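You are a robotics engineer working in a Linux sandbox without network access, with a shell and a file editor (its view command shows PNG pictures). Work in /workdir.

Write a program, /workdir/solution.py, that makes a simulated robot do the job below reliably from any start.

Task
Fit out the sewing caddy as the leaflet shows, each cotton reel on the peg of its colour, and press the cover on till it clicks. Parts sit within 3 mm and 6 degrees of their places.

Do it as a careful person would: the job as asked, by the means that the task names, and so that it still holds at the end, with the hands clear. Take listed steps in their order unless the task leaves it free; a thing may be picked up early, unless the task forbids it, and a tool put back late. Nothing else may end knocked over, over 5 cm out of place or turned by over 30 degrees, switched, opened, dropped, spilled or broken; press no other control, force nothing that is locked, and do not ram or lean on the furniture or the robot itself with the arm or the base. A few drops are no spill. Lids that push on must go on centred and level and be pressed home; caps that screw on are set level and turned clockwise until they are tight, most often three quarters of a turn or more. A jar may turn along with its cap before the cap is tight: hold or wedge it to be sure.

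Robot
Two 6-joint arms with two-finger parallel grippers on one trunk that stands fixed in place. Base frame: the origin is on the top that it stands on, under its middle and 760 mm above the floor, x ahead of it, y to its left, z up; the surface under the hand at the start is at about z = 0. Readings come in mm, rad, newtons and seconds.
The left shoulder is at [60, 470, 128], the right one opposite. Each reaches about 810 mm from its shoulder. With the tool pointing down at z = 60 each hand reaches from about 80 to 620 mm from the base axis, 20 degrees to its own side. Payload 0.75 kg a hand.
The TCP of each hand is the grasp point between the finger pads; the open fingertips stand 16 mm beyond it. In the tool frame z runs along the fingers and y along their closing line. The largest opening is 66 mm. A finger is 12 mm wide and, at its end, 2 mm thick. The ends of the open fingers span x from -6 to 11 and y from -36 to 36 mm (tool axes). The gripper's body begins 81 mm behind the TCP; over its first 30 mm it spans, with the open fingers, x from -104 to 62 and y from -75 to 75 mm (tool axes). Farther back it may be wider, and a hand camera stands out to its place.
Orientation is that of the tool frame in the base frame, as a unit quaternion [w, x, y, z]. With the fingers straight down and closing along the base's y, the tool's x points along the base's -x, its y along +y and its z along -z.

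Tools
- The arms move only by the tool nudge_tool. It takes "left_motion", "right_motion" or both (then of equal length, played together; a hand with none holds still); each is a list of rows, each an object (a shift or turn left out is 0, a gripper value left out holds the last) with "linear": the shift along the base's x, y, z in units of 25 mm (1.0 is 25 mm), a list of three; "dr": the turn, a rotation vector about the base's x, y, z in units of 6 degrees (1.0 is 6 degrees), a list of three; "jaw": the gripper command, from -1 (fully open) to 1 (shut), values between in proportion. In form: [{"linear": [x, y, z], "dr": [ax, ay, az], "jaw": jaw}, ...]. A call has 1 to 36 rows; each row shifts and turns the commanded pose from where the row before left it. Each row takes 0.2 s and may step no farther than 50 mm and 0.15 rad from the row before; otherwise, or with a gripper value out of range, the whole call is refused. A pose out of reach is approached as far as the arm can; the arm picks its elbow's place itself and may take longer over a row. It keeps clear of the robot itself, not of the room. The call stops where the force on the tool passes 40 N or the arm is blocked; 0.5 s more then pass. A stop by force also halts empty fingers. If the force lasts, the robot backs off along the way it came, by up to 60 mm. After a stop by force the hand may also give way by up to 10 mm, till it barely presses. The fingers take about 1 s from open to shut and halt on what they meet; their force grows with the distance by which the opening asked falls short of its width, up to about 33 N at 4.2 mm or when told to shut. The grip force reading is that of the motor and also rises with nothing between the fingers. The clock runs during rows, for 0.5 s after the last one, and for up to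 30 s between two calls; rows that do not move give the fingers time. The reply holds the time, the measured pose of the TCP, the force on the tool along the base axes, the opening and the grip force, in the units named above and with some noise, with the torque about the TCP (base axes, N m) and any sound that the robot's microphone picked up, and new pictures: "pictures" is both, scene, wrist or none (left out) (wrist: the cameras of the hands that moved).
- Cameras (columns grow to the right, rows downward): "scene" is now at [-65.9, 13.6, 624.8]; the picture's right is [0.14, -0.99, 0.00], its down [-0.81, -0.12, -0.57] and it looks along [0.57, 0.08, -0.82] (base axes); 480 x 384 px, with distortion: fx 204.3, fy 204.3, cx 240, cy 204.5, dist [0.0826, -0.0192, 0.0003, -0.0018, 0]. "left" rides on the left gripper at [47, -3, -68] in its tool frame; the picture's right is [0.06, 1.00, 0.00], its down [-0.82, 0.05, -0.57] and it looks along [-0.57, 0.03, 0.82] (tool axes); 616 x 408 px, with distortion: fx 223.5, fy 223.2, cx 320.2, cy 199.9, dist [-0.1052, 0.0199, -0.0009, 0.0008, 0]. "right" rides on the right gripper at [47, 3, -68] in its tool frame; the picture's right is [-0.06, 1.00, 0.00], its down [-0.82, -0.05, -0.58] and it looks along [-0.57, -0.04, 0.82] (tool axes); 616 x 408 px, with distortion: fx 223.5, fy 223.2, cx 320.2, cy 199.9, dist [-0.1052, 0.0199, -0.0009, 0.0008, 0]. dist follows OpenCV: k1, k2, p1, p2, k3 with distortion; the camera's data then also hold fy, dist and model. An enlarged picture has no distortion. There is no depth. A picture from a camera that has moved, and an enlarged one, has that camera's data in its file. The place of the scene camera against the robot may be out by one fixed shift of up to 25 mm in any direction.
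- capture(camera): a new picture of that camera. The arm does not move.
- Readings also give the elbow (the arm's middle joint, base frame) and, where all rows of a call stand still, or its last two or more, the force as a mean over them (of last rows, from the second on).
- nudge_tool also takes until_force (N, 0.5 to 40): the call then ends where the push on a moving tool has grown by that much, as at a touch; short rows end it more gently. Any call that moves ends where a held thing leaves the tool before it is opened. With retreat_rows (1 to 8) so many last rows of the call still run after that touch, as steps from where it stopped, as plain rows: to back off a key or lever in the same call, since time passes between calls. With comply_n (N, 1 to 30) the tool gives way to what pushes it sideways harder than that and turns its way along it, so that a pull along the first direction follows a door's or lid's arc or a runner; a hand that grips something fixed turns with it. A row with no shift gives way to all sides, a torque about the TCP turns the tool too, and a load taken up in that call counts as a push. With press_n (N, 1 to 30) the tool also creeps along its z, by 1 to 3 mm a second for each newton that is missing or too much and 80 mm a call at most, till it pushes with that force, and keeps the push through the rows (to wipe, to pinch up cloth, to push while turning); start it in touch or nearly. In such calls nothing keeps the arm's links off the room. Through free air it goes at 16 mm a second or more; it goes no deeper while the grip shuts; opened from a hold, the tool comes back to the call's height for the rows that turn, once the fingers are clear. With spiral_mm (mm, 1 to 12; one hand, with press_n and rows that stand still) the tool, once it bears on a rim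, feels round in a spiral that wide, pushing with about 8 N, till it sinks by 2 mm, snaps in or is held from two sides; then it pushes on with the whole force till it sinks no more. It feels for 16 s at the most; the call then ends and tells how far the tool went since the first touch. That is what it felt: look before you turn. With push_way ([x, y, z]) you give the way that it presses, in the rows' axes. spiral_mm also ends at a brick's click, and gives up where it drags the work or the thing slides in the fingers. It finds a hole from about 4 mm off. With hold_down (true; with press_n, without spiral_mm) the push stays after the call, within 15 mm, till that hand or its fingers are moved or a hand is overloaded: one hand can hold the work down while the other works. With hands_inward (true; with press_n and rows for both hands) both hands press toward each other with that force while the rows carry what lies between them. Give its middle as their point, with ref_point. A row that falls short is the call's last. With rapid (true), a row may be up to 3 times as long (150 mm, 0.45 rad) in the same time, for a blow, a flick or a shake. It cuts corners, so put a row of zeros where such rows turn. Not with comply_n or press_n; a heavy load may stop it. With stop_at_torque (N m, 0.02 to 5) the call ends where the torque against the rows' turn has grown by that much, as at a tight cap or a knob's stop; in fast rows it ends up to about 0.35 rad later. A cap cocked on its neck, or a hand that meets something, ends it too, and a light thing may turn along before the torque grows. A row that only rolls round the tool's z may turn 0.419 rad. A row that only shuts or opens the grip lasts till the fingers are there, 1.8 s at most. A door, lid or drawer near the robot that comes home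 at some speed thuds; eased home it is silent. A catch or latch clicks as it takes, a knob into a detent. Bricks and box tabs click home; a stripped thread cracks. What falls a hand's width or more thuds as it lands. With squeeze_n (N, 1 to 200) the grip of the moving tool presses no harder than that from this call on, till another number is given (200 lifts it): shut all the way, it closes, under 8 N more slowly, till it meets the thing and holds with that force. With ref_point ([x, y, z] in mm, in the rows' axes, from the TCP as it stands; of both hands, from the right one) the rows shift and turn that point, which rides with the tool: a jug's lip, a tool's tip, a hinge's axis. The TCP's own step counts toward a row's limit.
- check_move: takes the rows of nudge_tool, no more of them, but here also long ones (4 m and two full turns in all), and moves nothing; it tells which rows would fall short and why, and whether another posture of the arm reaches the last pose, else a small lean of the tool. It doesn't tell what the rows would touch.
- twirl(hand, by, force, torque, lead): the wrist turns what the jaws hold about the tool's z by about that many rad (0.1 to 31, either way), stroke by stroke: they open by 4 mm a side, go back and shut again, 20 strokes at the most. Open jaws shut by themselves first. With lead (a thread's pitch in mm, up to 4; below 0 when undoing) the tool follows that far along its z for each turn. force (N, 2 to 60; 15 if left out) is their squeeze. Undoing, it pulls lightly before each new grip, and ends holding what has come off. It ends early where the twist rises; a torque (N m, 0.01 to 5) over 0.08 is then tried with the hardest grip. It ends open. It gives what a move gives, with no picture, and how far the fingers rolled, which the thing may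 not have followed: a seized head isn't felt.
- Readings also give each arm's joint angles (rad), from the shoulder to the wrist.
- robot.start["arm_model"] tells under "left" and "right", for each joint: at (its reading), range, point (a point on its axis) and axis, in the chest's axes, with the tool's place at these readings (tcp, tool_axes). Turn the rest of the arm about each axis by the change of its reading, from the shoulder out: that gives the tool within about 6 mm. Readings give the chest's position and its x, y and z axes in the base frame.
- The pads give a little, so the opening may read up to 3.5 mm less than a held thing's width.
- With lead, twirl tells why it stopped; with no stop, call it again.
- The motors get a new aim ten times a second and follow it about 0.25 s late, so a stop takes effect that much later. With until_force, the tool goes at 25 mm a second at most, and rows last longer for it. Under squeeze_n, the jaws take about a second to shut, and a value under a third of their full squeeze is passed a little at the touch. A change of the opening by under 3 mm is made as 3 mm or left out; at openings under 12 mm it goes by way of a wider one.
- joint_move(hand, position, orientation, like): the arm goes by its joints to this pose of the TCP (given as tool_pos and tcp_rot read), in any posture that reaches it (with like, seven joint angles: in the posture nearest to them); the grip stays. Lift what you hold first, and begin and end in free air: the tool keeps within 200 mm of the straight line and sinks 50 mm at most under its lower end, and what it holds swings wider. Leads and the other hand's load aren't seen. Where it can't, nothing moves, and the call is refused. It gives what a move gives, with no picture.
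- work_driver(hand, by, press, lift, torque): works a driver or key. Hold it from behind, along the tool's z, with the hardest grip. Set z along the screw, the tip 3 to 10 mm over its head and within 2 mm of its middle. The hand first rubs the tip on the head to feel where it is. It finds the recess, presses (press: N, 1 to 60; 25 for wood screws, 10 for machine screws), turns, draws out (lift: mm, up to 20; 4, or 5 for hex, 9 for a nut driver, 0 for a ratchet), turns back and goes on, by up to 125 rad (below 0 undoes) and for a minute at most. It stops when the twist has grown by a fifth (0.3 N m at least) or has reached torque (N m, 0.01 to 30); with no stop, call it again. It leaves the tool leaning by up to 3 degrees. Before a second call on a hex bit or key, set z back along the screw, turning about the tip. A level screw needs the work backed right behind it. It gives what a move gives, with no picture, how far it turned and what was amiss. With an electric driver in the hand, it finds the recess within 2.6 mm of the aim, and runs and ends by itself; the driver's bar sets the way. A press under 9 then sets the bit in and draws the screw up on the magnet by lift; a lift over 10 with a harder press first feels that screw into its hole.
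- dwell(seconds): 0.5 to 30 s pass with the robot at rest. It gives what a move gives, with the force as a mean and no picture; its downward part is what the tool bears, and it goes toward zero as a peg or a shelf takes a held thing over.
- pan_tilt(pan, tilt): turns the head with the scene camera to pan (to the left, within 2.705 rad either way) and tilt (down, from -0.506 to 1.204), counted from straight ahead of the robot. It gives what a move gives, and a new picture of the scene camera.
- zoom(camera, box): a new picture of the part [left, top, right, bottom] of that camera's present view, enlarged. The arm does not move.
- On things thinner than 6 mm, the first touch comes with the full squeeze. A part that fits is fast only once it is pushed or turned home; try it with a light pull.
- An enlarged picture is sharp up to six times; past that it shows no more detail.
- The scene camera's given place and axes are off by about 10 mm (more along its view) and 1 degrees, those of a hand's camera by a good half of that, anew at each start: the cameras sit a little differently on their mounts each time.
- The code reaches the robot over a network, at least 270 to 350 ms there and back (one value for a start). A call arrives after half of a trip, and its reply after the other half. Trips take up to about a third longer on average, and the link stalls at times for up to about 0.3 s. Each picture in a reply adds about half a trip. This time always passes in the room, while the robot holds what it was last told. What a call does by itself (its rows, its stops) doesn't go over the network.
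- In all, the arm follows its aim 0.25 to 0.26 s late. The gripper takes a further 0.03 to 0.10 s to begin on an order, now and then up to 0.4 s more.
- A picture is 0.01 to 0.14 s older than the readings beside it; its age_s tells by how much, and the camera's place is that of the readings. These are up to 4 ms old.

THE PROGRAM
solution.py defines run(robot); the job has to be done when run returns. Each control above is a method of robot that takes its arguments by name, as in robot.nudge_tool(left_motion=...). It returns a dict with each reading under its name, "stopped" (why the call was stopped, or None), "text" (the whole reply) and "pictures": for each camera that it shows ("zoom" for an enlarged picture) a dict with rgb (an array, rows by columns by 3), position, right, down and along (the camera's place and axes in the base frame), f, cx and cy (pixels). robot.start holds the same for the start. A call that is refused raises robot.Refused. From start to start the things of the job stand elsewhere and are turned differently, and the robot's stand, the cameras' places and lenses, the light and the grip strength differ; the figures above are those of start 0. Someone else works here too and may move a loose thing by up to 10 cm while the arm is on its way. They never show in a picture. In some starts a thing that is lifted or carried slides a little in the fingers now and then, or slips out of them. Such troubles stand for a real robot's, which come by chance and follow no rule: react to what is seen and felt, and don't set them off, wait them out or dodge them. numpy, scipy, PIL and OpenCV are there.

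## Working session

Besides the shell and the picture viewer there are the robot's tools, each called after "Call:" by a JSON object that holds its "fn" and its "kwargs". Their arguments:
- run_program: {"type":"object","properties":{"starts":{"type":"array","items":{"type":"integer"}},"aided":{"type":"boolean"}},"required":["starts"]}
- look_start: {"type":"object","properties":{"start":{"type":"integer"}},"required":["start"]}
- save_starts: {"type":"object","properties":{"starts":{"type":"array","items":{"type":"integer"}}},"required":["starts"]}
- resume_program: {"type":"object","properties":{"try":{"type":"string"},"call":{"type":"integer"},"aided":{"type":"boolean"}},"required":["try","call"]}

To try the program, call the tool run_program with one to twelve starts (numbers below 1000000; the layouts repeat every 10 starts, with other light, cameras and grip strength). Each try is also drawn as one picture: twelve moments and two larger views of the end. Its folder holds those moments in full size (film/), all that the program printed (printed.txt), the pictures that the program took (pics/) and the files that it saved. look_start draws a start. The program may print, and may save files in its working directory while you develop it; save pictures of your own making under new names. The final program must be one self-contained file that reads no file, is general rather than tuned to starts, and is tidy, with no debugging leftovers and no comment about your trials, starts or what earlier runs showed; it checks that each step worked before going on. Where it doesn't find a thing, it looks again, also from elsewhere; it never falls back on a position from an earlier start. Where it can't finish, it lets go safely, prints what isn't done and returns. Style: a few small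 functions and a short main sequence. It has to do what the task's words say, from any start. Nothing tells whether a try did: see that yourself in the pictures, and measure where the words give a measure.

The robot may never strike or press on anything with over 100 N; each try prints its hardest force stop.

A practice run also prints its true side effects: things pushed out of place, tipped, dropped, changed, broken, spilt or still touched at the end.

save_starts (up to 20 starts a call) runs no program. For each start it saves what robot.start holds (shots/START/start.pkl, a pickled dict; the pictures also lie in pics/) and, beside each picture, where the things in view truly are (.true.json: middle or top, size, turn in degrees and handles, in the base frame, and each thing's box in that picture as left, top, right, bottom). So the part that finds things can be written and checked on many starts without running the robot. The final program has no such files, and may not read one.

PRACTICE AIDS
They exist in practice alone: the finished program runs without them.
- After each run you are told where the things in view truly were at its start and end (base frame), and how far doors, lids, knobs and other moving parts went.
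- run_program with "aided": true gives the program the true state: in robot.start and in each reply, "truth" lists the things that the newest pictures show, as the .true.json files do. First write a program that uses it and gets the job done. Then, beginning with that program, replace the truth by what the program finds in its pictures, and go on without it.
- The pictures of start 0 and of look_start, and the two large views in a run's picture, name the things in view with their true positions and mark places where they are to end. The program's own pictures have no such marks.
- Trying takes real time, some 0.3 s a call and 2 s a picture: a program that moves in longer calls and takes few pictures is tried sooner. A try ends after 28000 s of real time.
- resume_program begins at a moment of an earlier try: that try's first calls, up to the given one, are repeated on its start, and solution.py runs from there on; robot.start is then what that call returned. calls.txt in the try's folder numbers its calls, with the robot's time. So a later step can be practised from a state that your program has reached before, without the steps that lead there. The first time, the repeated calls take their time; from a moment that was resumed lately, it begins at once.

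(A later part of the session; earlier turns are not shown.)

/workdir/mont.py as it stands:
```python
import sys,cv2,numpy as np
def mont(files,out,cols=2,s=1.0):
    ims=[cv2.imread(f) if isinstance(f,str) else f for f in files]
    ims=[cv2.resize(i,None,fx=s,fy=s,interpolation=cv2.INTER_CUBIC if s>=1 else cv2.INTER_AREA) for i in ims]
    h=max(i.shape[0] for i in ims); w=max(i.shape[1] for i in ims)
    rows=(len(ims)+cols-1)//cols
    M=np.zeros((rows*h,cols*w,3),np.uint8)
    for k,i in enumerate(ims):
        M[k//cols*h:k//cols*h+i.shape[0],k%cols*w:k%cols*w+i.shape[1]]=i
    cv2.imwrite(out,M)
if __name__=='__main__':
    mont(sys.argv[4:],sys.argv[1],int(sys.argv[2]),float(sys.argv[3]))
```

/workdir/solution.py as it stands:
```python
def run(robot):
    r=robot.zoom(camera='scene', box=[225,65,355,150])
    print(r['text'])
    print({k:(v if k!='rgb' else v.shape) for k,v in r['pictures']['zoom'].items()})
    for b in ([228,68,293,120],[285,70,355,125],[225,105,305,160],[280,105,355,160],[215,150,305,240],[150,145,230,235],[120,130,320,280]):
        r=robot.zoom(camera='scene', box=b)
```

View /workdir/v/a.png

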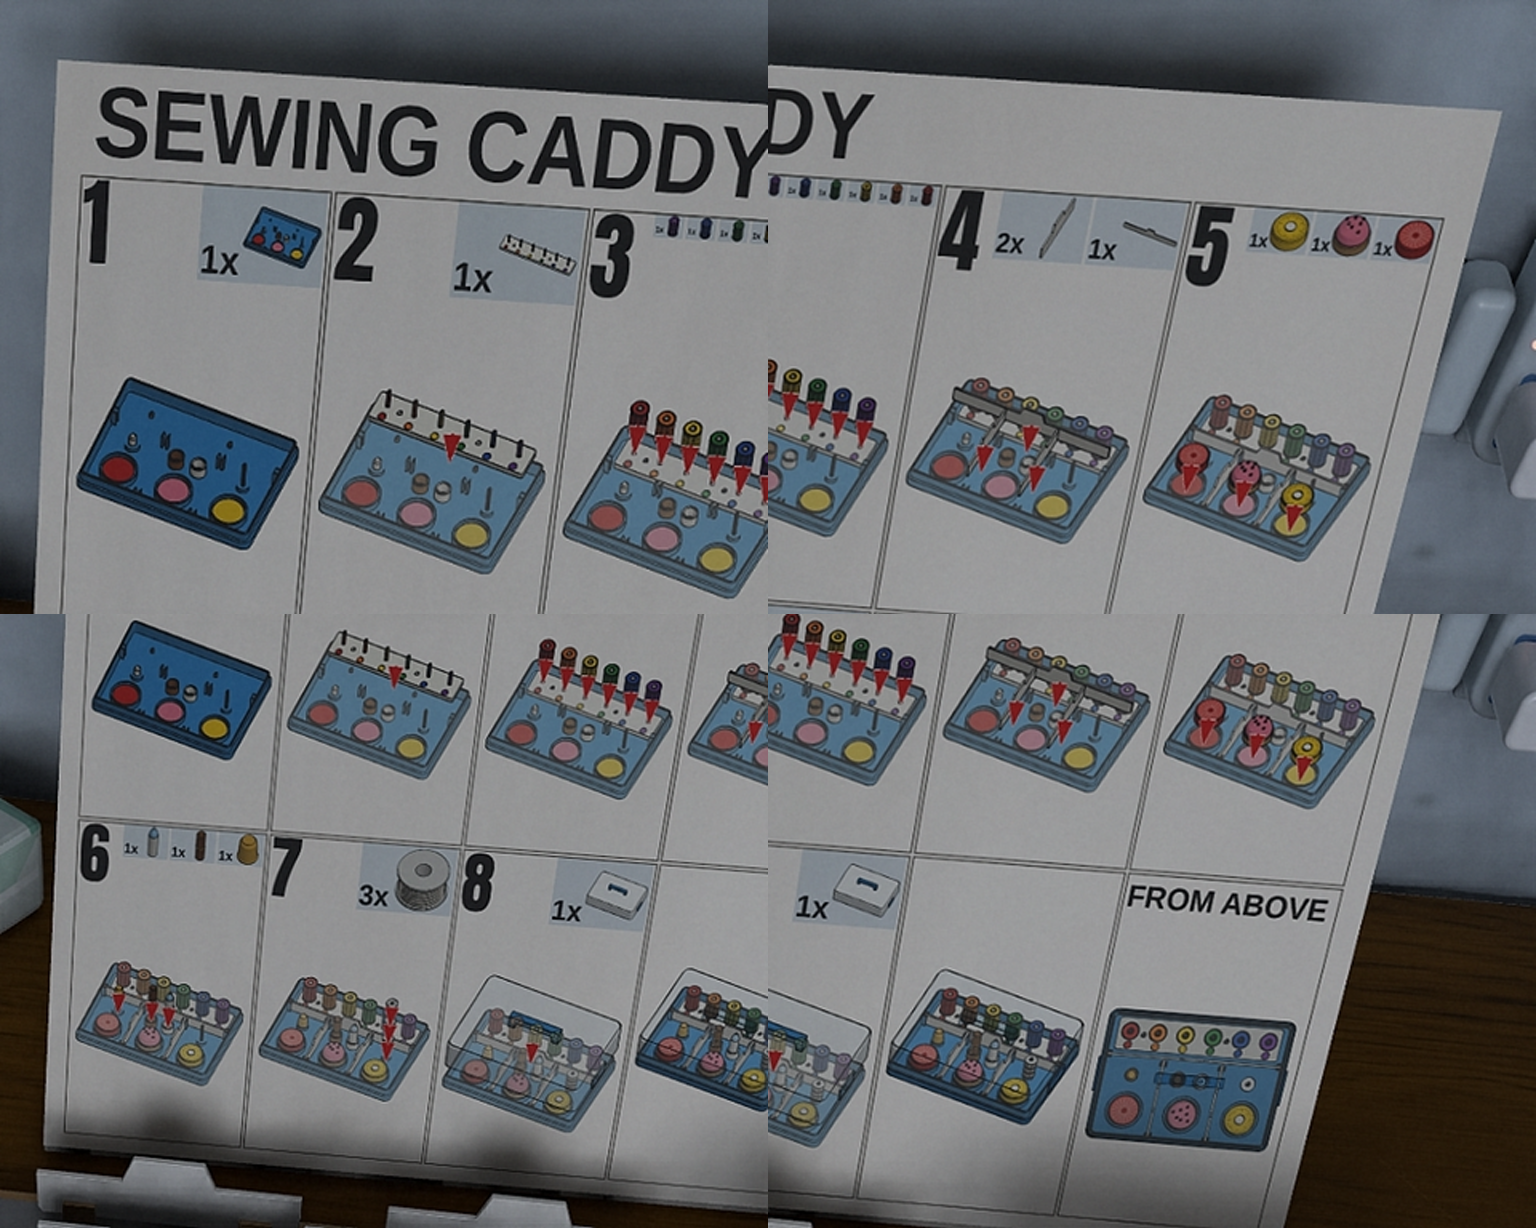

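View /workdir/v/b.png

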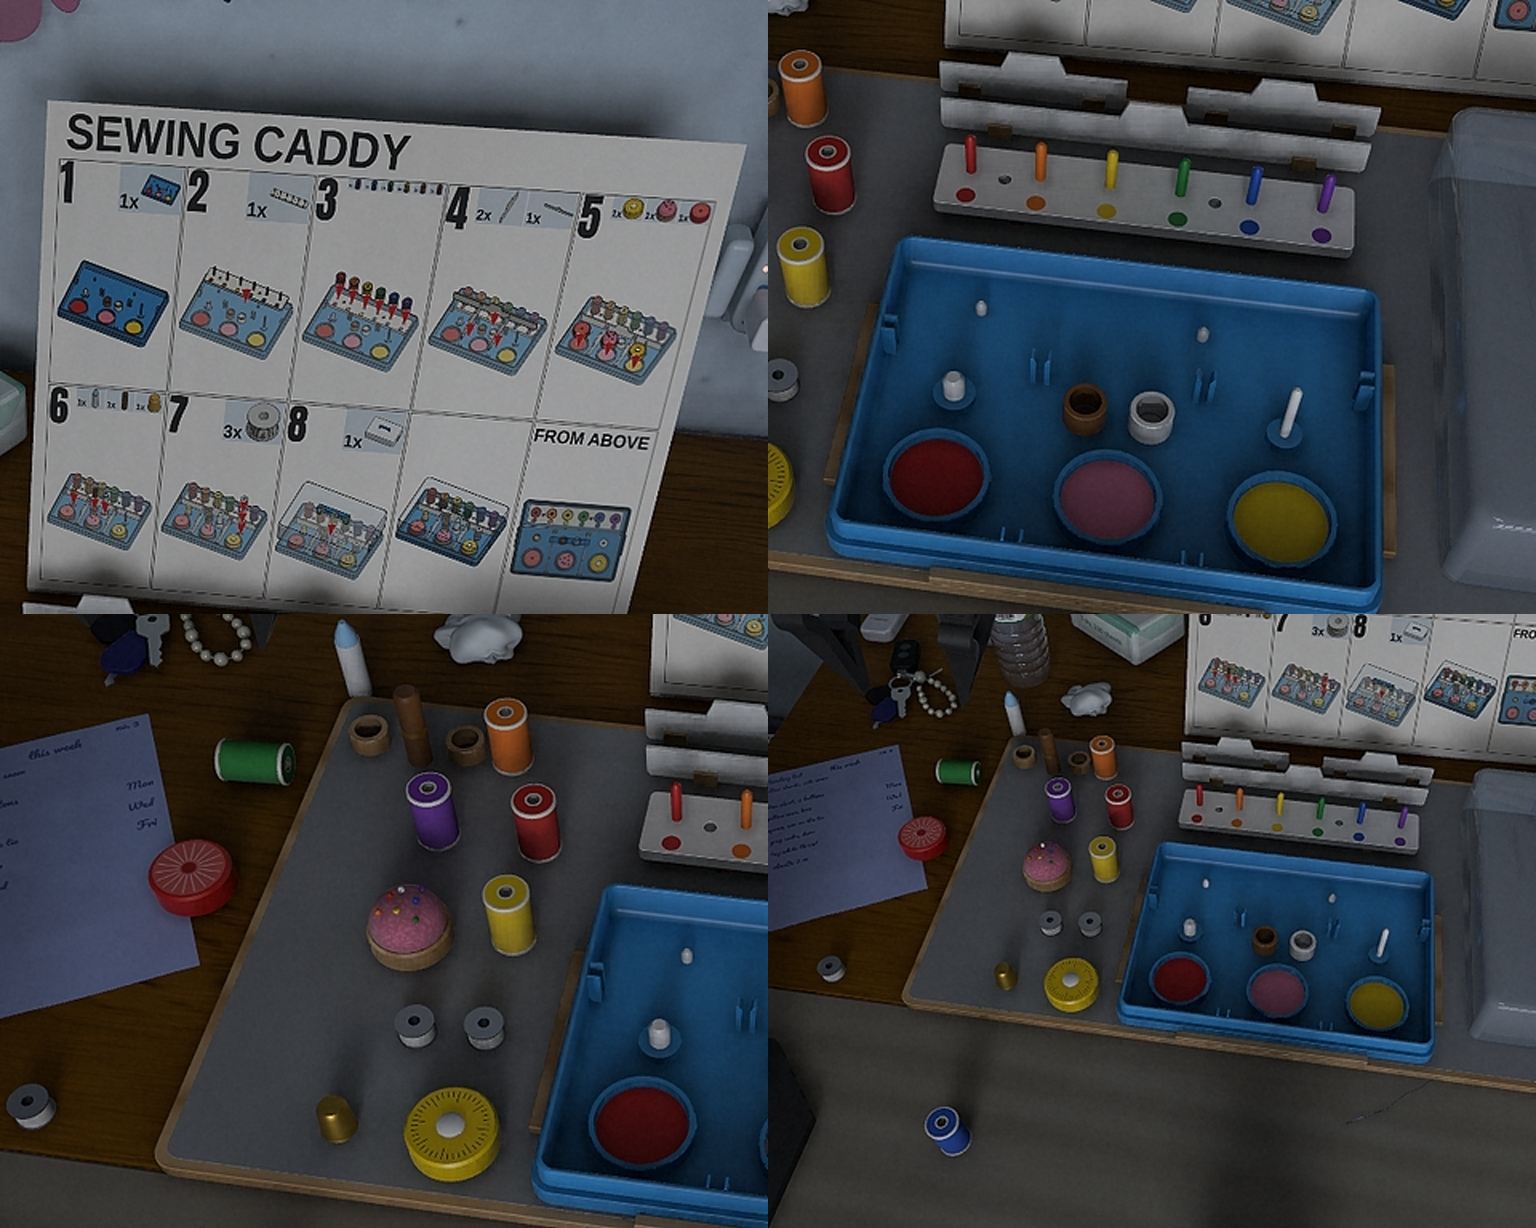

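```bash
cd /workdir; python3 - <<'E'
import json,pickle
for s in range(10):
    d=pickle.load(open(f'shots/{s}/start.pkl','rb'))
    print('--',s,d['left_tool_pos'],d['right_tool_pos'],d['head pan, tilt'],d['chest position'],[ (c,d['pictures'][c]['f'],d['pictures'][c]['rgb'].shape) for c in d['pictures']], d['pictures']['scene']['position'], d['arm_model']['left']['point'][1])
    seen=set()
    out=[]
    for c in ('scene','left','right'):
        for t in json.load(open(f'shots/{s}/pics/000_{c}.true.json'))['things']:
            k=(t['name'],tuple(t['centre']))
            if k in seen: continue
            seen.add(k); out.append(f"{t['name']} {[int(v) for v in t['centre']]} y{t['yaw']:.0f}"+(f" TILT{t['tilt']}" if t['tilt'] else '')+(f" size{t['size']}" if not any(w in t['name'] for w in ('reel','divider','wheel','tape','cushion','thimble','bobbin')) else ''))
    print('; '.join(out).replace(' cotton reel',''))
E
```

```text
-- 0 [314.8, 276.0, 280.5] [394.4, -470.7, 201.8] [0.143, 0.96] [-0.1, -0.0, 128.0] [('scene', 204.3, (384, 480, 3)), ('right', 223.5, (408, 616, 3)), ('left', 223.5, (408, 616, 3))] [-65.9  13.6 624.8] [60.0, 470.0, 0.0]
reel rack [458, 15, 35] y-90; red [442, 192, 29] y-90; orange [507, 223, 29] y43; yellow [375, 192, 29] y-90; green [481, 375, 12] y-177 TILT90; blue [103, 253, 20] y7; purple [442, 252, 29] y-90; long divider [510, 15, 27] y-90; short divider [540, 90, 27] y-90; short divider [540, -60, 27] y-90; needle wheel [391, 382, 9] y-170; tape measure [245, 192, 18] y-90; pin cushion [366, 247, 25] y162; brass thimble [245, 252, 20] y-90; white bobbin [235, 412, 6] y-21; white bobbin [306, 228, 15] y15
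-- 1 [265.0, 325.1, 340.0] [286.7, -8.2, 216.5] [0.052, 1.087] [0.2, -0.0, 128.1] [('scene', 211.5, (384, 480, 3)), ('right', 223.5, (408, 616, 3)), ('left', 223.5, (408, 616, 3))] [-77.6   4.4 613.4] [60.0, 470.0, 0.0]
reel rack [408, 15, 35] y-90; red [392, 192, 29] y-90; orange [482, 212, 29] y153; yellow [325, 192, 29] y-90; green [401, 330, 29] y-116; blue [325, 410, 20] y87; purple [388, 267, 29] y32; long divider [460, 15, 27] y-90; short divider [490, 90, 27] y-90; short divider [490, -60, 27] y-90; needle wheel [216, 337, 18] y-78; tape measure [195, 192, 18] y-90; pin cushion [325, 252, 25] y-90; brass thimble [197, 266, 20] y128; white bobbin [110, 221, 6] y-19; white bobbin [238, 242, 15] y40
-- 2 [305.1, 398.4, 263.3] [395.1, -469.6, 202.3] [0.258, 1.068] [-0.1, 0.0, 127.9] [('scene', 212.4, (384, 480, 3)), ('right', 223.5, (408, 616, 3)), ('left', 223.5, (408, 616, 3))] [-78.3  21.6 615. ] [60.0, 470.0, 0.0]
reel rack [408, 65, 35] y-90; red [392, 242, 29] y-90; orange [491, 266, 29] y14; yellow [325, 242, 29] y-90; green [416, 419, 12] y-176 TILT90; blue [348, 365, 29] y33; purple [377, 319, 29] y66; long divider [460, 65, 27] y-90; short divider [490, 140, 27] y-90; short divider [490, -10, 27] y-90; needle wheel [58, 222, 9] y55; tape measure [195, 242, 18] y-90; pin cushion [325, 302, 25] y-90; brass thimble [195, 302, 20] y-90; white bobbin [206, 455, 6] y-126; white bobbin [256, 293, 15] y-80
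-- 3 [314.7, 277.0, 304.9] [287.6, 6.0, 216.4] [0.206, 0.965] [-0.1, 0.1, 128.1] [('scene', 181.6, (384, 480, 3)), ('right', 223.5, (408, 616, 3)), ('left', 223.5, (408, 616, 3))] [-67.4  19.4 624.3] [60.0, 470.0, 0.0]
reel rack [408, 15, 35] y-90; red [392, 192, 29] y-90; orange [539, 234, 12] y97 TILT90; yellow [325, 192, 29] y-90; green [421, 318, 29] y86; blue [193, 421, 20] y156; purple [392, 252, 29] y-90; long divider [460, 15, 27] y-90; short divider [490, 90, 27] y-90; short divider [490, -60, 27] y-90; needle wheel [77, 181, 9] y-176; tape measure [195, 192, 18] y-90; pin cushion [325, 252, 25] y-90; brass thimble [226, 241, 20] y109; white bobbin [333, 428, 6] y124; white bobbin [152, 249, 10] y84 TILT33
-- 4 [278.6, 219.6, 320.0] [287.3, 2.1, 216.3] [0.122, 0.988] [-0.2, -0.0, 127.9] [('scene', 245.4, (384, 480, 3)), ('right', 223.5, (408, 616, 3)), ('left', 223.5, (408, 616, 3))] [-68.3  11.2 622.1] [60.0, 470.0, 0.0]
reel rack [458, 15, 35] y-90; red [442, 192, 29] y-90; orange [540, 187, 29] y139; yellow [375, 192, 29] y-90; green [482, 369, 12] y4 TILT90; blue [119, 167, 20] y-22; purple [442, 252, 29] y-90; long divider [510, 15, 27] y-90; short divider [540, 90, 27] y-90; short divider [540, -60, 27] y-90; needle wheel [219, 442, 9] y-12; tape measure [217, 201, 18] y-175; pin cushion [375, 252, 25] y-90; brass thimble [310, 229, 20] y70; white bobbin [245, 356, 6] y141; white bobbin [304, 263, 15] y1
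-- 5 [290.3, 301.6, 281.2] [349.0, -43.3, 216.5] [0.073, 0.827] [-0.2, 0.1, 128.0] [('scene', 181.4, (384, 480, 3)), ('right', 223.5, (408, 616, 3)), ('left', 223.5, (408, 616, 3))] [-53.8   7.8 638.2] [60.0, 470.0, 0.0]
reel rack [458, 15, 35] y-90; red [442, 192, 29] y-90; orange [529, 211, 29] y4; yellow [576, 211, 20] y91; green [415, 295, 29] y-76; blue [286, 390, 20] y-55; purple [442, 252, 29] y-90; long divider [510, 15, 27] y-90; short divider [540, 90, 27] y-90; short divider [540, -60, 27] y-90; needle wheel [386, 396, 9] y-160; tape measure [245, 192, 18] y-90; pin cushion [332, 250, 25] y-126; brass thimble [226, 268, 20] y-90; white bobbin [211, 423, 6] y-105; white bobbin [196, 199, 6] y124
-- 6 [319.0, 271.6, 280.0] [394.5, -470.1, 202.0] [0.049, 1.068] [-0.0, -0.0, 128.1] [('scene', 219.6, (384, 480, 3)), ('right', 223.5, (408, 616, 3)), ('left', 223.5, (408, 616, 3))] [-75.4   4.1 615.1] [60.0, 470.0, 0.0]
reel rack [458, 15, 35] y-90; red [442, 192, 29] y-90; orange [510, 192, 29] y-90; yellow [375, 192, 29] y-90; green [473, 361, 12] y0 TILT90; blue [237, 426, 20] y80; purple [476, 263, 29] y82; long divider [510, 15, 27] y-90; short divider [540, 90, 27] y-90; short divider [540, -60, 27] y-90; needle wheel [400, 420, 9] y-55; tape measure [245, 192, 18] y-90; pin cushion [375, 252, 25] y-90; brass thimble [245, 252, 20] y-90; white bobbin [81, 207, 6] y64; white bobbin [304, 239, 15] y119
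-- 7 [386.4, 317.3, 265.6] [348.2, -45.1, 215.9] [0.073, 1.012] [0.0, 0.3, 128.1] [('scene', 182.5, (384, 480, 3)), ('right', 223.5, (408, 616, 3)), ('left', 223.5, (408, 616, 3))] [-70.    6.5 619.9] [60.0, 470.0, 0.0]
reel rack [458, 15, 35] y-90; red [442, 192, 29] y-90; orange [508, 174, 29] y-41; yellow [375, 192, 29] y-90; green [586, 302, 12] y-90 TILT90; blue [406, 388, 20] y49 TILT1; purple [457, 273, 29] y123; long divider [510, 15, 27] y-90; short divider [540, 90, 27] y-90; short divider [540, -60, 27] y-90; needle wheel [158, 182, 9] y3; tape measure [245, 192, 18] y-90; pin cushion [375, 252, 25] y-90; brass thimble [245, 252, 20] y-90; white bobbin [231, 347, 11] y51 TILT40; white bobbin [310, 252, 15] y-90
-- 8 [329.0, 259.0, 247.6] [287.2, 6.5, 216.1] [0.058, 0.976] [-0.0, -0.0, 127.8] [('scene', 254.4, (384, 480, 3)), ('right', 223.5, (408, 616, 3)), ('left', 223.5, (408, 616, 3))] [-66.4   5.5 623.3] [60.0, 470.0, 0.0]
reel rack [458, 15, 35] y-90; red [442, 192, 29] y-90; orange [574, 199, 20] y134; yellow [375, 192, 29] y-90; green [460, 300, 29] y-17; blue [69, 219, 20] y10; purple [458, 241, 29] y-38; long divider [510, 15, 27] y-90; short divider [540, 90, 27] y-90; short divider [540, -60, 27] y-90; needle wheel [265, 328, 18] y3; tape measure [245, 192, 18] y-90; pin cushion [380, 268, 25] y-58; brass thimble [195, 186, 11] y154; white bobbin [408, 386, 6] y-168; white bobbin [260, 240, 15] y-79
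-- 9 [369.2, 317.3, 258.1] [286.2, -30.2, 261.1] [0.12, 0.803] [0.0, 0.0, 127.9] [('scene', 198.3, (384, 480, 3)), ('right', 223.5, (408, 616, 3)), ('left', 223.5, (408, 616, 3))] [-52.4  13.1 640.8] [60.0, 470.0, 0.0]
reel rack [458, 15, 35] y-90; red [442, 192, 29] y-90; orange [510, 192, 29] y-90; yellow [375, 192, 29] y-90; green [487, 325, 29] y169; blue [347, 413, 20] y-15; purple [430, 239, 29] y-174; long divider [510, 15, 27] y-90; short divider [540, 90, 27] y-90; short divider [540, -60, 27] y-90; needle wheel [244, 345, 16] y32 TILT24; tape measure [194, 196, 14] y-170 TILT15; pin cushion [375, 252, 25] y-90; brass thimble [245, 252, 20] y-90; white bobbin [311, 349, 10] y84 TILT32; white bobbin [296, 227, 15] y-168
```

```bash
cd /workdir; cat > solution.py <<'E'
def run(robot):
    r=robot.pan_tilt(pan=0.3,tilt=1.05)
    robot.zoom(camera='scene', box=[130,100,380,300])
E
```

```text
(no output)
```

```bash
cd /workdir; cat > solution.py <<'E'
import numpy as np
def box(p,pts):
    uv=[]
    for q in pts:
        d=np.array(q,float)-p['position']; z=d@p['along']
        x,y=d@p['right']/z,d@p['down']/z
        r2=x*x+y*y; k=1+p['dist'][0]*r2+p['dist'][1]*r2*r2
        uv.append((p['cx']+p['f']*x*k,p['cy']+p['f']*y*k))
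    uv=np.array(uv); a=uv.min(0); b=uv.max(0)
    return [int(max(a[0],0)),int(max(a[1],0)),int(min(b[0],479)),int(min(b[1],383))]
def run(robot):
    s=robot.start
    def rows(h,t):
        d=(np.array(t)-np.array(s[h+'_tool_pos']))/25/14
        return [{'linear':list(d)}]*14
    r=robot.nudge_tool(left_motion=rows('left',[300,560,330]),right_motion=rows('right',[330,-450,300]))
    r=robot.pan_tilt(pan=0.3,tilt=1.0)
    p=r['pictures']['scene']
    robot.zoom(camera='scene', box=box(p,[(50,120,0),(50,480,0),(620,120,50),(620,480,50)]))
    robot.zoom(camera='scene', box=box(p,[(150,-420,0),(150,200,0),(620,-420,50),(620,200,50)]))
E
```

```text
(no output)
```

Call:
{"fn": "run_program", "kwargs": {"starts": [1,2,3,4,5,6,7,8,9]}}

```text
start 1: the program ran to its end; ended at 7 s after 4 calls; force stops 0; side effects: none; picture: runs/004_start1/film.png
truly, at the start (base frame, mm): reel rack middle [408.0, 15.0, 35.0], turned -90.0 degrees; red cotton reel middle [392.0, 192.0, 29.0], turned -90.0 degrees; orange cotton reel middle [482.0, 212.0, 29.0], turned 153.0 degrees; yellow cotton reel middle [325.0, 192.0, 29.0], turned -90.0 degrees; green cotton reel middle [401.0, 330.0, 29.0], turned -116.0 degrees; blue cotton reel middle [325.0, 410.0, 20.0], turned 87.0 degrees; purple cotton reel middle [388.0, 267.0, 29.0], turned 32.0 degrees; long divider middle [460.0, 15.0, 27.0], turned -90.0 degrees; short divider middle [490.0, 90.0, 27.0], turned -90.0 degrees; short divider middle [490.0, -60.0, 27.0], turned -90.0 degrees; needle wheel middle [216.0, 337.0, 18.0], turned -78.0 degrees; tape measure middle [195.0, 192.0, 18.0], turned -90.0 degrees; pin cushion middle [325.0, 252.0, 25.0], turned -90.0 degrees; brass thimble middle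 [197.0, 266.0, 20.0], turned 128.0 degrees; white bobbin middle [110.0, 221.0, 6.0], turned -19.0 degrees; white bobbin middle [238.0, 242.0, 15.0], turned 40.0 degrees
truly, at the end (base frame, mm): reel rack middle [408.0, 15.0, 35.0], turned -90.0 degrees; red cotton reel middle [392.0, 192.0, 29.0], turned -90.0 degrees; orange cotton reel middle [482.0, 212.0, 29.0], turned 153.0 degrees; yellow cotton reel middle [325.0, 192.0, 29.0], turned -90.0 degrees; green cotton reel middle [401.0, 330.0, 29.0], turned -116.0 degrees; blue cotton reel middle [325.0, 410.0, 20.0], turned 87.0 degrees; purple cotton reel middle [388.0, 267.0, 29.0], turned 32.0 degrees; long divider middle [460.0, 15.0, 27.0], turned -90.0 degrees; short divider middle [490.0, 90.0, 27.0], turned -90.0 degrees; short divider middle [490.0, -60.0, 27.0], turned -90.0 degrees; needle wheel middle [216.0, 337.0, 18.0], turned -78.0 degrees; tape measure middle [195.0, 192.0, 18.0], turned -90.0 degrees; pin cushion middle [325.0, 252.0, 25.0], turned -90.0 degrees; brass thimble middle [197.0, 266.0, 20.0], turned 128.0 degrees; white bobbin middle [110.0, 221.0, 6.0], turned -19.0 degrees; white bobbin middle [238.0, 242.0, 15.0], turned 40.0 degrees

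start 2: the program ran to its end; ended at 6 s after 4 calls; force stops 0; side effects: none; picture: runs/004_start2/film.png
truly, at the start (base frame, mm): reel rack middle [408.0, 65.0, 35.0], turned -90.0 degrees; red cotton reel middle [392.0, 242.0, 29.0], turned -90.0 degrees; orange cotton reel middle [491.0, 266.0, 29.0], turned 14.0 degrees; yellow cotton reel middle [325.0, 242.0, 29.0], turned -90.0 degrees; green cotton reel middle [416.0, 419.0, 12.0], turned -176.0 degrees; blue cotton reel middle [348.0, 365.0, 29.0], turned 33.0 degrees; purple cotton reel middle [377.0, 319.0, 29.0], turned 66.0 degrees; long divider middle [460.0, 65.0, 27.0], turned -90.0 degrees; short divider middle [490.0, 140.0, 27.0], turned -90.0 degrees; short divider middle [490.0, -10.0, 27.0], turned -90.0 degrees; needle wheel middle [58.0, 222.0, 9.0], turned 55.0 degrees; tape measure middle [195.0, 242.0, 18.0], turned -90.0 degrees; pin cushion middle [325.0, 302.0, 25.0], turned -90.0 degrees; brass thimble middle [195.0, 302.0, 20.0], turned -90.0 degrees; white bobbin middle [206.0, 455.0, 6.0], turned -126.0 degrees; white bobbin middle [256.0, 293.0, 15.0], turned -80.0 degrees
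truly, at the end (base frame, mm): reel rack middle [408.0, 65.0, 35.0], turned -90.0 degrees; red cotton reel middle [392.0, 242.0, 29.0], turned -90.0 degrees; orange cotton reel middle [491.0, 266.0, 29.0], turned 14.0 degrees; yellow cotton reel middle [325.0, 242.0, 29.0], turned -90.0 degrees; green cotton reel middle [416.0, 419.0, 12.0], turned -176.0 degrees; blue cotton reel middle [348.0, 365.0, 29.0], turned 33.0 degrees; purple cotton reel middle [377.0, 319.0, 29.0], turned 66.0 degrees; long divider middle [460.0, 65.0, 27.0], turned -90.0 degrees; short divider middle [490.0, 140.0, 27.0], turned -90.0 degrees; short divider middle [490.0, -10.0, 27.0], turned -90.0 degrees; needle wheel middle [58.0, 222.0, 9.0], turned 55.0 degrees; tape measure middle [195.0, 242.0, 18.0], turned -90.0 degrees; pin cushion middle [325.0, 302.0, 25.0], turned -90.0 degrees; brass thimble middle [195.0, 302.0, 20.0], turned -90.0 degrees; white bobbin middle [206.0, 455.0, 6.0], turned -126.0 degrees; white bobbin middle [256.0, 293.0, 15.0], turned -80.0 degrees

start 3: the program ran to its end; ended at 6 s after 4 calls; force stops 0; side effects: none; picture: runs/004_start3/film.png
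truly, at the start (base frame, mm): reel rack middle [408.0, 15.0, 35.0], turned -90.0 degrees; red cotton reel middle [392.0, 192.0, 29.0], turned -90.0 degrees; orange cotton reel middle [539.0, 234.0, 12.0], turned 97.0 degrees; yellow cotton reel middle [325.0, 192.0, 29.0], turned -90.0 degrees; green cotton reel middle [421.0, 318.0, 29.0], turned 86.0 degrees; blue cotton reel middle [193.0, 421.0, 20.0], turned 156.0 degrees; purple cotton reel middle [392.0, 252.0, 29.0], turned -90.0 degrees; long divider middle [460.0, 15.0, 27.0], turned -90.0 degrees; short divider middle [490.0, 90.0, 27.0], turned -90.0 degrees; short divider middle [490.0, -60.0, 27.0], turned -90.0 degrees; needle wheel middle [77.0, 181.0, 9.0], turned -176.0 degrees; tape measure middle [195.0, 192.0, 18.0], turned -90.0 degrees; pin cushion middle [325.0, 252.0, 25.0], turned -90.0 degrees; brass thimble middle [226.0, 241.0, 20.0], turned 109.0 degrees; white bobbin middle [333.0, 428.0, 6.0], turned 124.0 degrees; white bobbin middle [152.0, 249.0, 10.0], turned 84.0 degrees
truly, at the end (base frame, mm): reel rack middle [408.0, 15.0, 35.0], turned -90.0 degrees; red cotton reel middle [392.0, 192.0, 29.0], turned -90.0 degrees; orange cotton reel middle [539.0, 234.0, 12.0], turned 97.0 degrees; yellow cotton reel middle [325.0, 192.0, 29.0], turned -90.0 degrees; green cotton reel middle [421.0, 318.0, 29.0], turned 86.0 degrees; blue cotton reel middle [193.0, 421.0, 20.0], turned 156.0 degrees; purple cotton reel middle [392.0, 252.0, 29.0], turned -90.0 degrees; long divider middle [460.0, 15.0, 27.0], turned -90.0 degrees; short divider middle [490.0, 90.0, 27.0], turned -90.0 degrees; short divider middle [490.0, -60.0, 27.0], turned -90.0 degrees; needle wheel middle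 [77.0, 181.0, 9.0], turned -176.0 degrees; tape measure middle [195.0, 192.0, 18.0], turned -90.0 degrees; pin cushion middle [325.0, 252.0, 25.0], turned -90.0 degrees; brass thimble middle [226.0, 241.0, 20.0], turned 109.0 degrees; white bobbin middle [333.0, 428.0, 6.0], turned 124.0 degrees; white bobbin middle [152.0, 249.0, 10.0], turned 84.0 degrees

start 4: the program ran to its end; ended at 6 s after 4 calls; force stops 0; side effects: none; picture: runs/004_start4/film.png
truly, at the start (base frame, mm): reel rack middle [458.0, 15.0, 35.0], turned -90.0 degrees; red cotton reel middle [442.0, 192.0, 29.0], turned -90.0 degrees; orange cotton reel middle [540.0, 187.0, 29.0], turned 139.0 degrees; yellow cotton reel middle [375.0, 192.0, 29.0], turned -90.0 degrees; green cotton reel middle [482.0, 369.0, 12.0], turned 4.0 degrees; blue cotton reel middle [119.0, 167.0, 20.0], turned -22.0 degrees; purple cotton reel middle [442.0, 252.0, 29.0], turned -90.0 degrees; long divider middle [510.0, 15.0, 27.0], turned -90.0 degrees; short divider middle [540.0, 90.0, 27.0], turned -90.0 degrees; short divider middle [540.0, -60.0, 27.0], turned -90.0 degrees; needle wheel middle [219.0, 442.0, 9.0], turned -12.0 degrees; tape measure middle [217.0, 201.0, 18.0], turned -175.0 degrees; pin cushion middle [375.0, 252.0, 25.0], turned -90.0 degrees; brass thimble middle [310.0, 229.0, 20.0], turned 70.0 degrees; white bobbin middle [245.0, 356.0, 6.0], turned 141.0 degrees; white bobbin middle [304.0, 263.0, 15.0], turned 1.0 degrees
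truly, at the end (base frame, mm): reel rack middle [458.0, 15.0, 35.0], turned -90.0 degrees; red cotton reel middle [442.0, 192.0, 29.0], turned -90.0 degrees; orange cotton reel middle [540.0, 187.0, 29.0], turned 139.0 degrees; yellow cotton reel middle [375.0, 192.0, 29.0], turned -90.0 degrees; green cotton reel middle [482.0, 369.0, 12.0], turned 4.0 degrees; blue cotton reel middle [119.0, 167.0, 20.0], turned -22.0 degrees; purple cotton reel middle [442.0, 252.0, 29.0], turned -90.0 degrees; long divider middle [510.0, 15.0, 27.0], turned -90.0 degrees; short divider middle [540.0, 90.0, 27.0], turned -90.0 degrees; short divider middle [540.0, -60.0, 27.0], turned -90.0 degrees; needle wheel middle [219.0, 442.0, 9.0], turned -12.0 degrees; tape measure middle [217.0, 201.0, 18.0], turned -175.0 degrees; pin cushion middle [375.0, 252.0, 25.0], turned -90.0 degrees; brass thimble middle [310.0, 229.0, 20.0], turned 70.0 degrees; white bobbin middle [245.0, 356.0, 6.0], turned 141.0 degrees; white bobbin middle [304.0, 263.0, 15.0], turned 1.0 degrees

start 5: the program ran to its end; ended at 6 s after 4 calls; force stops 0; side effects: none; picture: runs/004_start5/film.png
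truly, at the start (base frame, mm): reel rack middle [458.0, 15.0, 35.0], turned -90.0 degrees; red cotton reel middle [442.0, 192.0, 29.0], turned -90.0 degrees; orange cotton reel middle [529.0, 211.0, 29.0], turned 4.0 degrees; yellow cotton reel middle [576.0, 211.0, 20.0], turned 91.0 degrees; green cotton reel middle [415.0, 295.0, 29.0], turned -76.0 degrees; blue cotton reel middle [286.0, 390.0, 20.0], turned -55.0 degrees; purple cotton reel middle [442.0, 252.0, 29.0], turned -90.0 degrees; long divider middle [510.0, 15.0, 27.0], turned -90.0 degrees; short divider middle [540.0, 90.0, 27.0], turned -90.0 degrees; short divider middle [540.0, -60.0, 27.0], turned -90.0 degrees; needle wheel middle [386.0, 396.0, 9.0], turned -160.0 degrees; tape measure middle [245.0, 192.0, 18.0], turned -90.0 degrees; pin cushion middle [332.0, 250.0, 25.0], turned -126.0 degrees; brass thimble middle [226.0, 268.0, 20.0], turned -90.0 degrees; white bobbin middle [211.0, 423.0, 6.0], turned -105.0 degrees; white bobbin middle [196.0, 199.0, 6.0], turned 124.0 degrees
truly, at the end (base frame, mm): reel rack middle [458.0, 15.0, 35.0], turned -90.0 degrees; red cotton reel middle [442.0, 192.0, 29.0], turned -90.0 degrees; orange cotton reel middle [529.0, 211.0, 29.0], turned 4.0 degrees; yellow cotton reel middle [576.0, 211.0, 20.0], turned 91.0 degrees; green cotton reel middle [415.0, 295.0, 29.0], turned -76.0 degrees; blue cotton reel middle [286.0, 390.0, 20.0], turned -55.0 degrees; purple cotton reel middle [442.0, 252.0, 29.0], turned -90.0 degrees; long divider middle [510.0, 15.0, 27.0], turned -90.0 degrees; short divider middle [540.0, 90.0, 27.0], turned -90.0 degrees; short divider middle [540.0, -60.0, 27.0], turned -90.0 degrees; needle wheel middle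 [386.0, 396.0, 9.0], turned -160.0 degrees; tape measure middle [245.0, 192.0, 18.0], turned -90.0 degrees; pin cushion middle [332.0, 250.0, 25.0], turned -126.0 degrees; brass thimble middle [226.0, 268.0, 20.0], turned -90.0 degrees; white bobbin middle [211.0, 423.0, 6.0], turned -105.0 degrees; white bobbin middle [196.0, 199.0, 6.0], turned 124.0 degrees

start 6: the program ran to its end; ended at 7 s after 4 calls; force stops 0; side effects: none; picture: runs/004_start6/film.png
truly, at the start (base frame, mm): reel rack middle [458.0, 15.0, 35.0], turned -90.0 degrees; red cotton reel middle [442.0, 192.0, 29.0], turned -90.0 degrees; orange cotton reel middle [510.0, 192.0, 29.0], turned -90.0 degrees; yellow cotton reel middle [375.0, 192.0, 29.0], turned -90.0 degrees; green cotton reel middle [473.0, 361.0, 12.0], turned 0.0 degrees; blue cotton reel middle [237.0, 426.0, 20.0], turned 80.0 degrees; purple cotton reel middle [476.0, 263.0, 29.0], turned 82.0 degrees; long divider middle [510.0, 15.0, 27.0], turned -90.0 degrees; short divider middle [540.0, 90.0, 27.0], turned -90.0 degrees; short divider middle [540.0, -60.0, 27.0], turned -90.0 degrees; needle wheel middle [400.0, 420.0, 9.0], turned -55.0 degrees; tape measure middle [245.0, 192.0, 18.0], turned -90.0 degrees; pin cushion middle [375.0, 252.0, 25.0], turned -90.0 degrees; brass thimble middle [245.0, 252.0, 20.0], turned -90.0 degrees; white bobbin middle [81.0, 207.0, 6.0], turned 64.0 degrees; white bobbin middle [304.0, 239.0, 15.0], turned 119.0 degrees
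truly, at the end (base frame, mm): reel rack middle [458.0, 15.0, 35.0], turned -90.0 degrees; red cotton reel middle [442.0, 192.0, 29.0], turned -90.0 degrees; orange cotton reel middle [510.0, 192.0, 29.0], turned -90.0 degrees; yellow cotton reel middle [375.0, 192.0, 29.0], turned -90.0 degrees; green cotton reel middle [473.0, 361.0, 12.0], turned 0.0 degrees; blue cotton reel middle [237.0, 426.0, 20.0], turned 80.0 degrees; purple cotton reel middle [476.0, 263.0, 29.0], turned 82.0 degrees; long divider middle [510.0, 15.0, 27.0], turned -90.0 degrees; short divider middle [540.0, 90.0, 27.0], turned -90.0 degrees; short divider middle [540.0, -60.0, 27.0], turned -90.0 degrees; needle wheel middle [400.0, 420.0, 9.0], turned -55.0 degrees; tape measure middle [245.0, 192.0, 18.0], turned -90.0 degrees; pin cushion middle [375.0, 252.0, 25.0], turned -90.0 degrees; brass thimble middle [245.0, 252.0, 20.0], turned -90.0 degrees; white bobbin middle [81.0, 207.0, 6.0], turned 64.0 degrees; white bobbin middle [304.0, 239.0, 15.0], turned 119.0 degrees

start 7: the program ran to its end; ended at 6 s after 4 calls; force stops 0; side effects: none; picture: runs/004_start7/film.png
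truly, at the start (base frame, mm): reel rack middle [458.0, 15.0, 35.0], turned -90.0 degrees; red cotton reel middle [442.0, 192.0, 29.0], turned -90.0 degrees; orange cotton reel middle [508.0, 174.0, 29.0], turned -41.0 degrees; yellow cotton reel middle [375.0, 192.0, 29.0], turned -90.0 degrees; green cotton reel middle [586.0, 302.0, 12.0], turned -90.0 degrees; blue cotton reel middle [406.0, 388.0, 20.0], turned 49.0 degrees; purple cotton reel middle [457.0, 273.0, 29.0], turned 123.0 degrees; long divider middle [510.0, 15.0, 27.0], turned -90.0 degrees; short divider middle [540.0, 90.0, 27.0], turned -90.0 degrees; short divider middle [540.0, -60.0, 27.0], turned -90.0 degrees; needle wheel middle [158.0, 182.0, 9.0], turned 3.0 degrees; tape measure middle [245.0, 192.0, 18.0], turned -90.0 degrees; pin cushion middle [375.0, 252.0, 25.0], turned -90.0 degrees; brass thimble middle [245.0, 252.0, 20.0], turned -90.0 degrees; white bobbin middle [231.0, 347.0, 11.0], turned 51.0 degrees; white bobbin middle [310.0, 252.0, 15.0], turned -90.0 degrees
truly, at the end (base frame, mm): reel rack middle [458.0, 15.0, 35.0], turned -90.0 degrees; red cotton reel middle [442.0, 192.0, 29.0], turned -90.0 degrees; orange cotton reel middle [508.0, 174.0, 29.0], turned -41.0 degrees; yellow cotton reel middle [375.0, 192.0, 29.0], turned -90.0 degrees; green cotton reel middle [586.0, 302.0, 12.0], turned -90.0 degrees; blue cotton reel middle [406.0, 388.0, 20.0], turned 49.0 degrees; purple cotton reel middle [457.0, 273.0, 29.0], turned 123.0 degrees; long divider middle [510.0, 15.0, 27.0], turned -90.0 degrees; short divider middle [540.0, 90.0, 27.0], turned -90.0 degrees; short divider middle [540.0, -60.0, 27.0], turned -90.0 degrees; needle wheel middle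 [158.0, 182.0, 9.0], turned 3.0 degrees; tape measure middle [245.0, 192.0, 18.0], turned -90.0 degrees; pin cushion middle [375.0, 252.0, 25.0], turned -90.0 degrees; brass thimble middle [245.0, 252.0, 20.0], turned -90.0 degrees; white bobbin middle [231.0, 347.0, 11.0], turned 51.0 degrees; white bobbin middle [310.0, 252.0, 15.0], turned -90.0 degrees

start 8: the program ran to its end; ended at 7 s after 4 calls; force stops 0; side effects: none; picture: runs/004_start8/film.png
truly, at the start (base frame, mm): reel rack middle [458.0, 15.0, 35.0], turned -90.0 degrees; red cotton reel middle [442.0, 192.0, 29.0], turned -90.0 degrees; orange cotton reel middle [574.0, 199.0, 20.0], turned 134.0 degrees; yellow cotton reel middle [375.0, 192.0, 29.0], turned -90.0 degrees; green cotton reel middle [460.0, 300.0, 29.0], turned -17.0 degrees; blue cotton reel middle [69.0, 219.0, 20.0], turned 10.0 degrees; purple cotton reel middle [458.0, 241.0, 29.0], turned -38.0 degrees; long divider middle [510.0, 15.0, 27.0], turned -90.0 degrees; short divider middle [540.0, 90.0, 27.0], turned -90.0 degrees; short divider middle [540.0, -60.0, 27.0], turned -90.0 degrees; needle wheel middle [265.0, 328.0, 18.0], turned 3.0 degrees; tape measure middle [245.0, 192.0, 18.0], turned -90.0 degrees; pin cushion middle [380.0, 268.0, 25.0], turned -58.0 degrees; brass thimble middle [195.0, 186.0, 11.0], turned 154.0 degrees; white bobbin middle [408.0, 386.0, 6.0], turned -168.0 degrees; white bobbin middle [260.0, 240.0, 15.0], turned -79.0 degrees
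truly, at the end (base frame, mm): reel rack middle [458.0, 15.0, 35.0], turned -90.0 degrees; red cotton reel middle [442.0, 192.0, 29.0], turned -90.0 degrees; orange cotton reel middle [574.0, 199.0, 20.0], turned 134.0 degrees; yellow cotton reel middle [375.0, 192.0, 29.0], turned -90.0 degrees; green cotton reel middle [460.0, 300.0, 29.0], turned -17.0 degrees; blue cotton reel middle [69.0, 219.0, 20.0], turned 10.0 degrees; purple cotton reel middle [458.0, 241.0, 29.0], turned -38.0 degrees; long divider middle [510.0, 15.0, 27.0], turned -90.0 degrees; short divider middle [540.0, 90.0, 27.0], turned -90.0 degrees; short divider middle [540.0, -60.0, 27.0], turned -90.0 degrees; needle wheel middle [265.0, 328.0, 18.0], turned 3.0 degrees; tape measure middle [245.0, 192.0, 18.0], turned -90.0 degrees; pin cushion middle [380.0, 268.0, 25.0], turned -58.0 degrees; brass thimble middle [195.0, 186.0, 11.0], turned 154.0 degrees; white bobbin middle [408.0, 386.0, 6.0], turned -168.0 degrees; white bobbin middle [260.0, 240.0, 15.0], turned -79.0 degrees

start 9: the program ran to its end; ended at 6 s after 4 calls; force stops 0; side effects: none; picture: runs/004_start9/film.png
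truly, at the start (base frame, mm): reel rack middle [458.0, 15.0, 35.0], turned -90.0 degrees; red cotton reel middle [442.0, 192.0, 29.0], turned -90.0 degrees; orange cotton reel middle [510.0, 192.0, 29.0], turned -90.0 degrees; yellow cotton reel middle [375.0, 192.0, 29.0], turned -90.0 degrees; green cotton reel middle [487.0, 325.0, 29.0], turned 169.0 degrees; blue cotton reel middle [347.0, 413.0, 20.0], turned -15.0 degrees; purple cotton reel middle [430.0, 239.0, 29.0], turned -174.0 degrees; long divider middle [510.0, 15.0, 27.0], turned -90.0 degrees; short divider middle [540.0, 90.0, 27.0], turned -90.0 degrees; short divider middle [540.0, -60.0, 27.0], turned -90.0 degrees; needle wheel middle [244.0, 345.0, 16.0], turned 32.0 degrees; tape measure middle [194.0, 196.0, 14.0], turned -170.0 degrees; pin cushion middle [375.0, 252.0, 25.0], turned -90.0 degrees; brass thimble middle [245.0, 252.0, 20.0], turned -90.0 degrees; white bobbin middle [311.0, 349.0, 10.0], turned 84.0 degrees; white bobbin middle [296.0, 227.0, 15.0], turned -168.0 degrees
truly, at the end (base frame, mm): reel rack middle [458.0, 15.0, 35.0], turned -90.0 degrees; red cotton reel middle [442.0, 192.0, 29.0], turned -90.0 degrees; orange cotton reel middle [510.0, 192.0, 29.0], turned -90.0 degrees; yellow cotton reel middle [375.0, 192.0, 29.0], turned -90.0 degrees; green cotton reel middle [487.0, 325.0, 29.0], turned 169.0 degrees; blue cotton reel middle [347.0, 413.0, 20.0], turned -15.0 degrees; purple cotton reel middle [430.0, 239.0, 29.0], turned -174.0 degrees; long divider middle [510.0, 15.0, 27.0], turned -90.0 degrees; short divider middle [540.0, 90.0, 27.0], turned -90.0 degrees; short divider middle [540.0, -60.0, 27.0], turned -90.0 degrees; needle wheel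 middle [244.0, 345.0, 16.0], turned 32.0 degrees; tape measure middle [194.0, 196.0, 14.0], turned -170.0 degrees; pin cushion middle [375.0, 252.0, 25.0], turned -90.0 degrees; brass thimble middle [245.0, 252.0, 20.0], turned -90.0 degrees; white bobbin middle [311.0, 349.0, 10.0], turned 84.0 degrees; white bobbin middle [296.0, 227.0, 15.0], turned -168.0 degrees
```

```bash
cd /workdir; python3 mont.py v/a.png 3 1.3 runs/004_start[1-9]/pics/*3_zoom.png 2>/dev/null || ls runs/004_start1/pics;  ls runs/004_start1/pics; python3 mont.py v/b.png 3 1.0 runs/004_start[1-9]/pics/*4_zoom.png
```

```text
000_left.json
000_left.png
000_right.json
000_right.png
000_scene.json
000_scene.png
002_scene.json
002_scene.png
003_zoom.json
003_zoom.png
004_zoom.json
004_zoom.png
```

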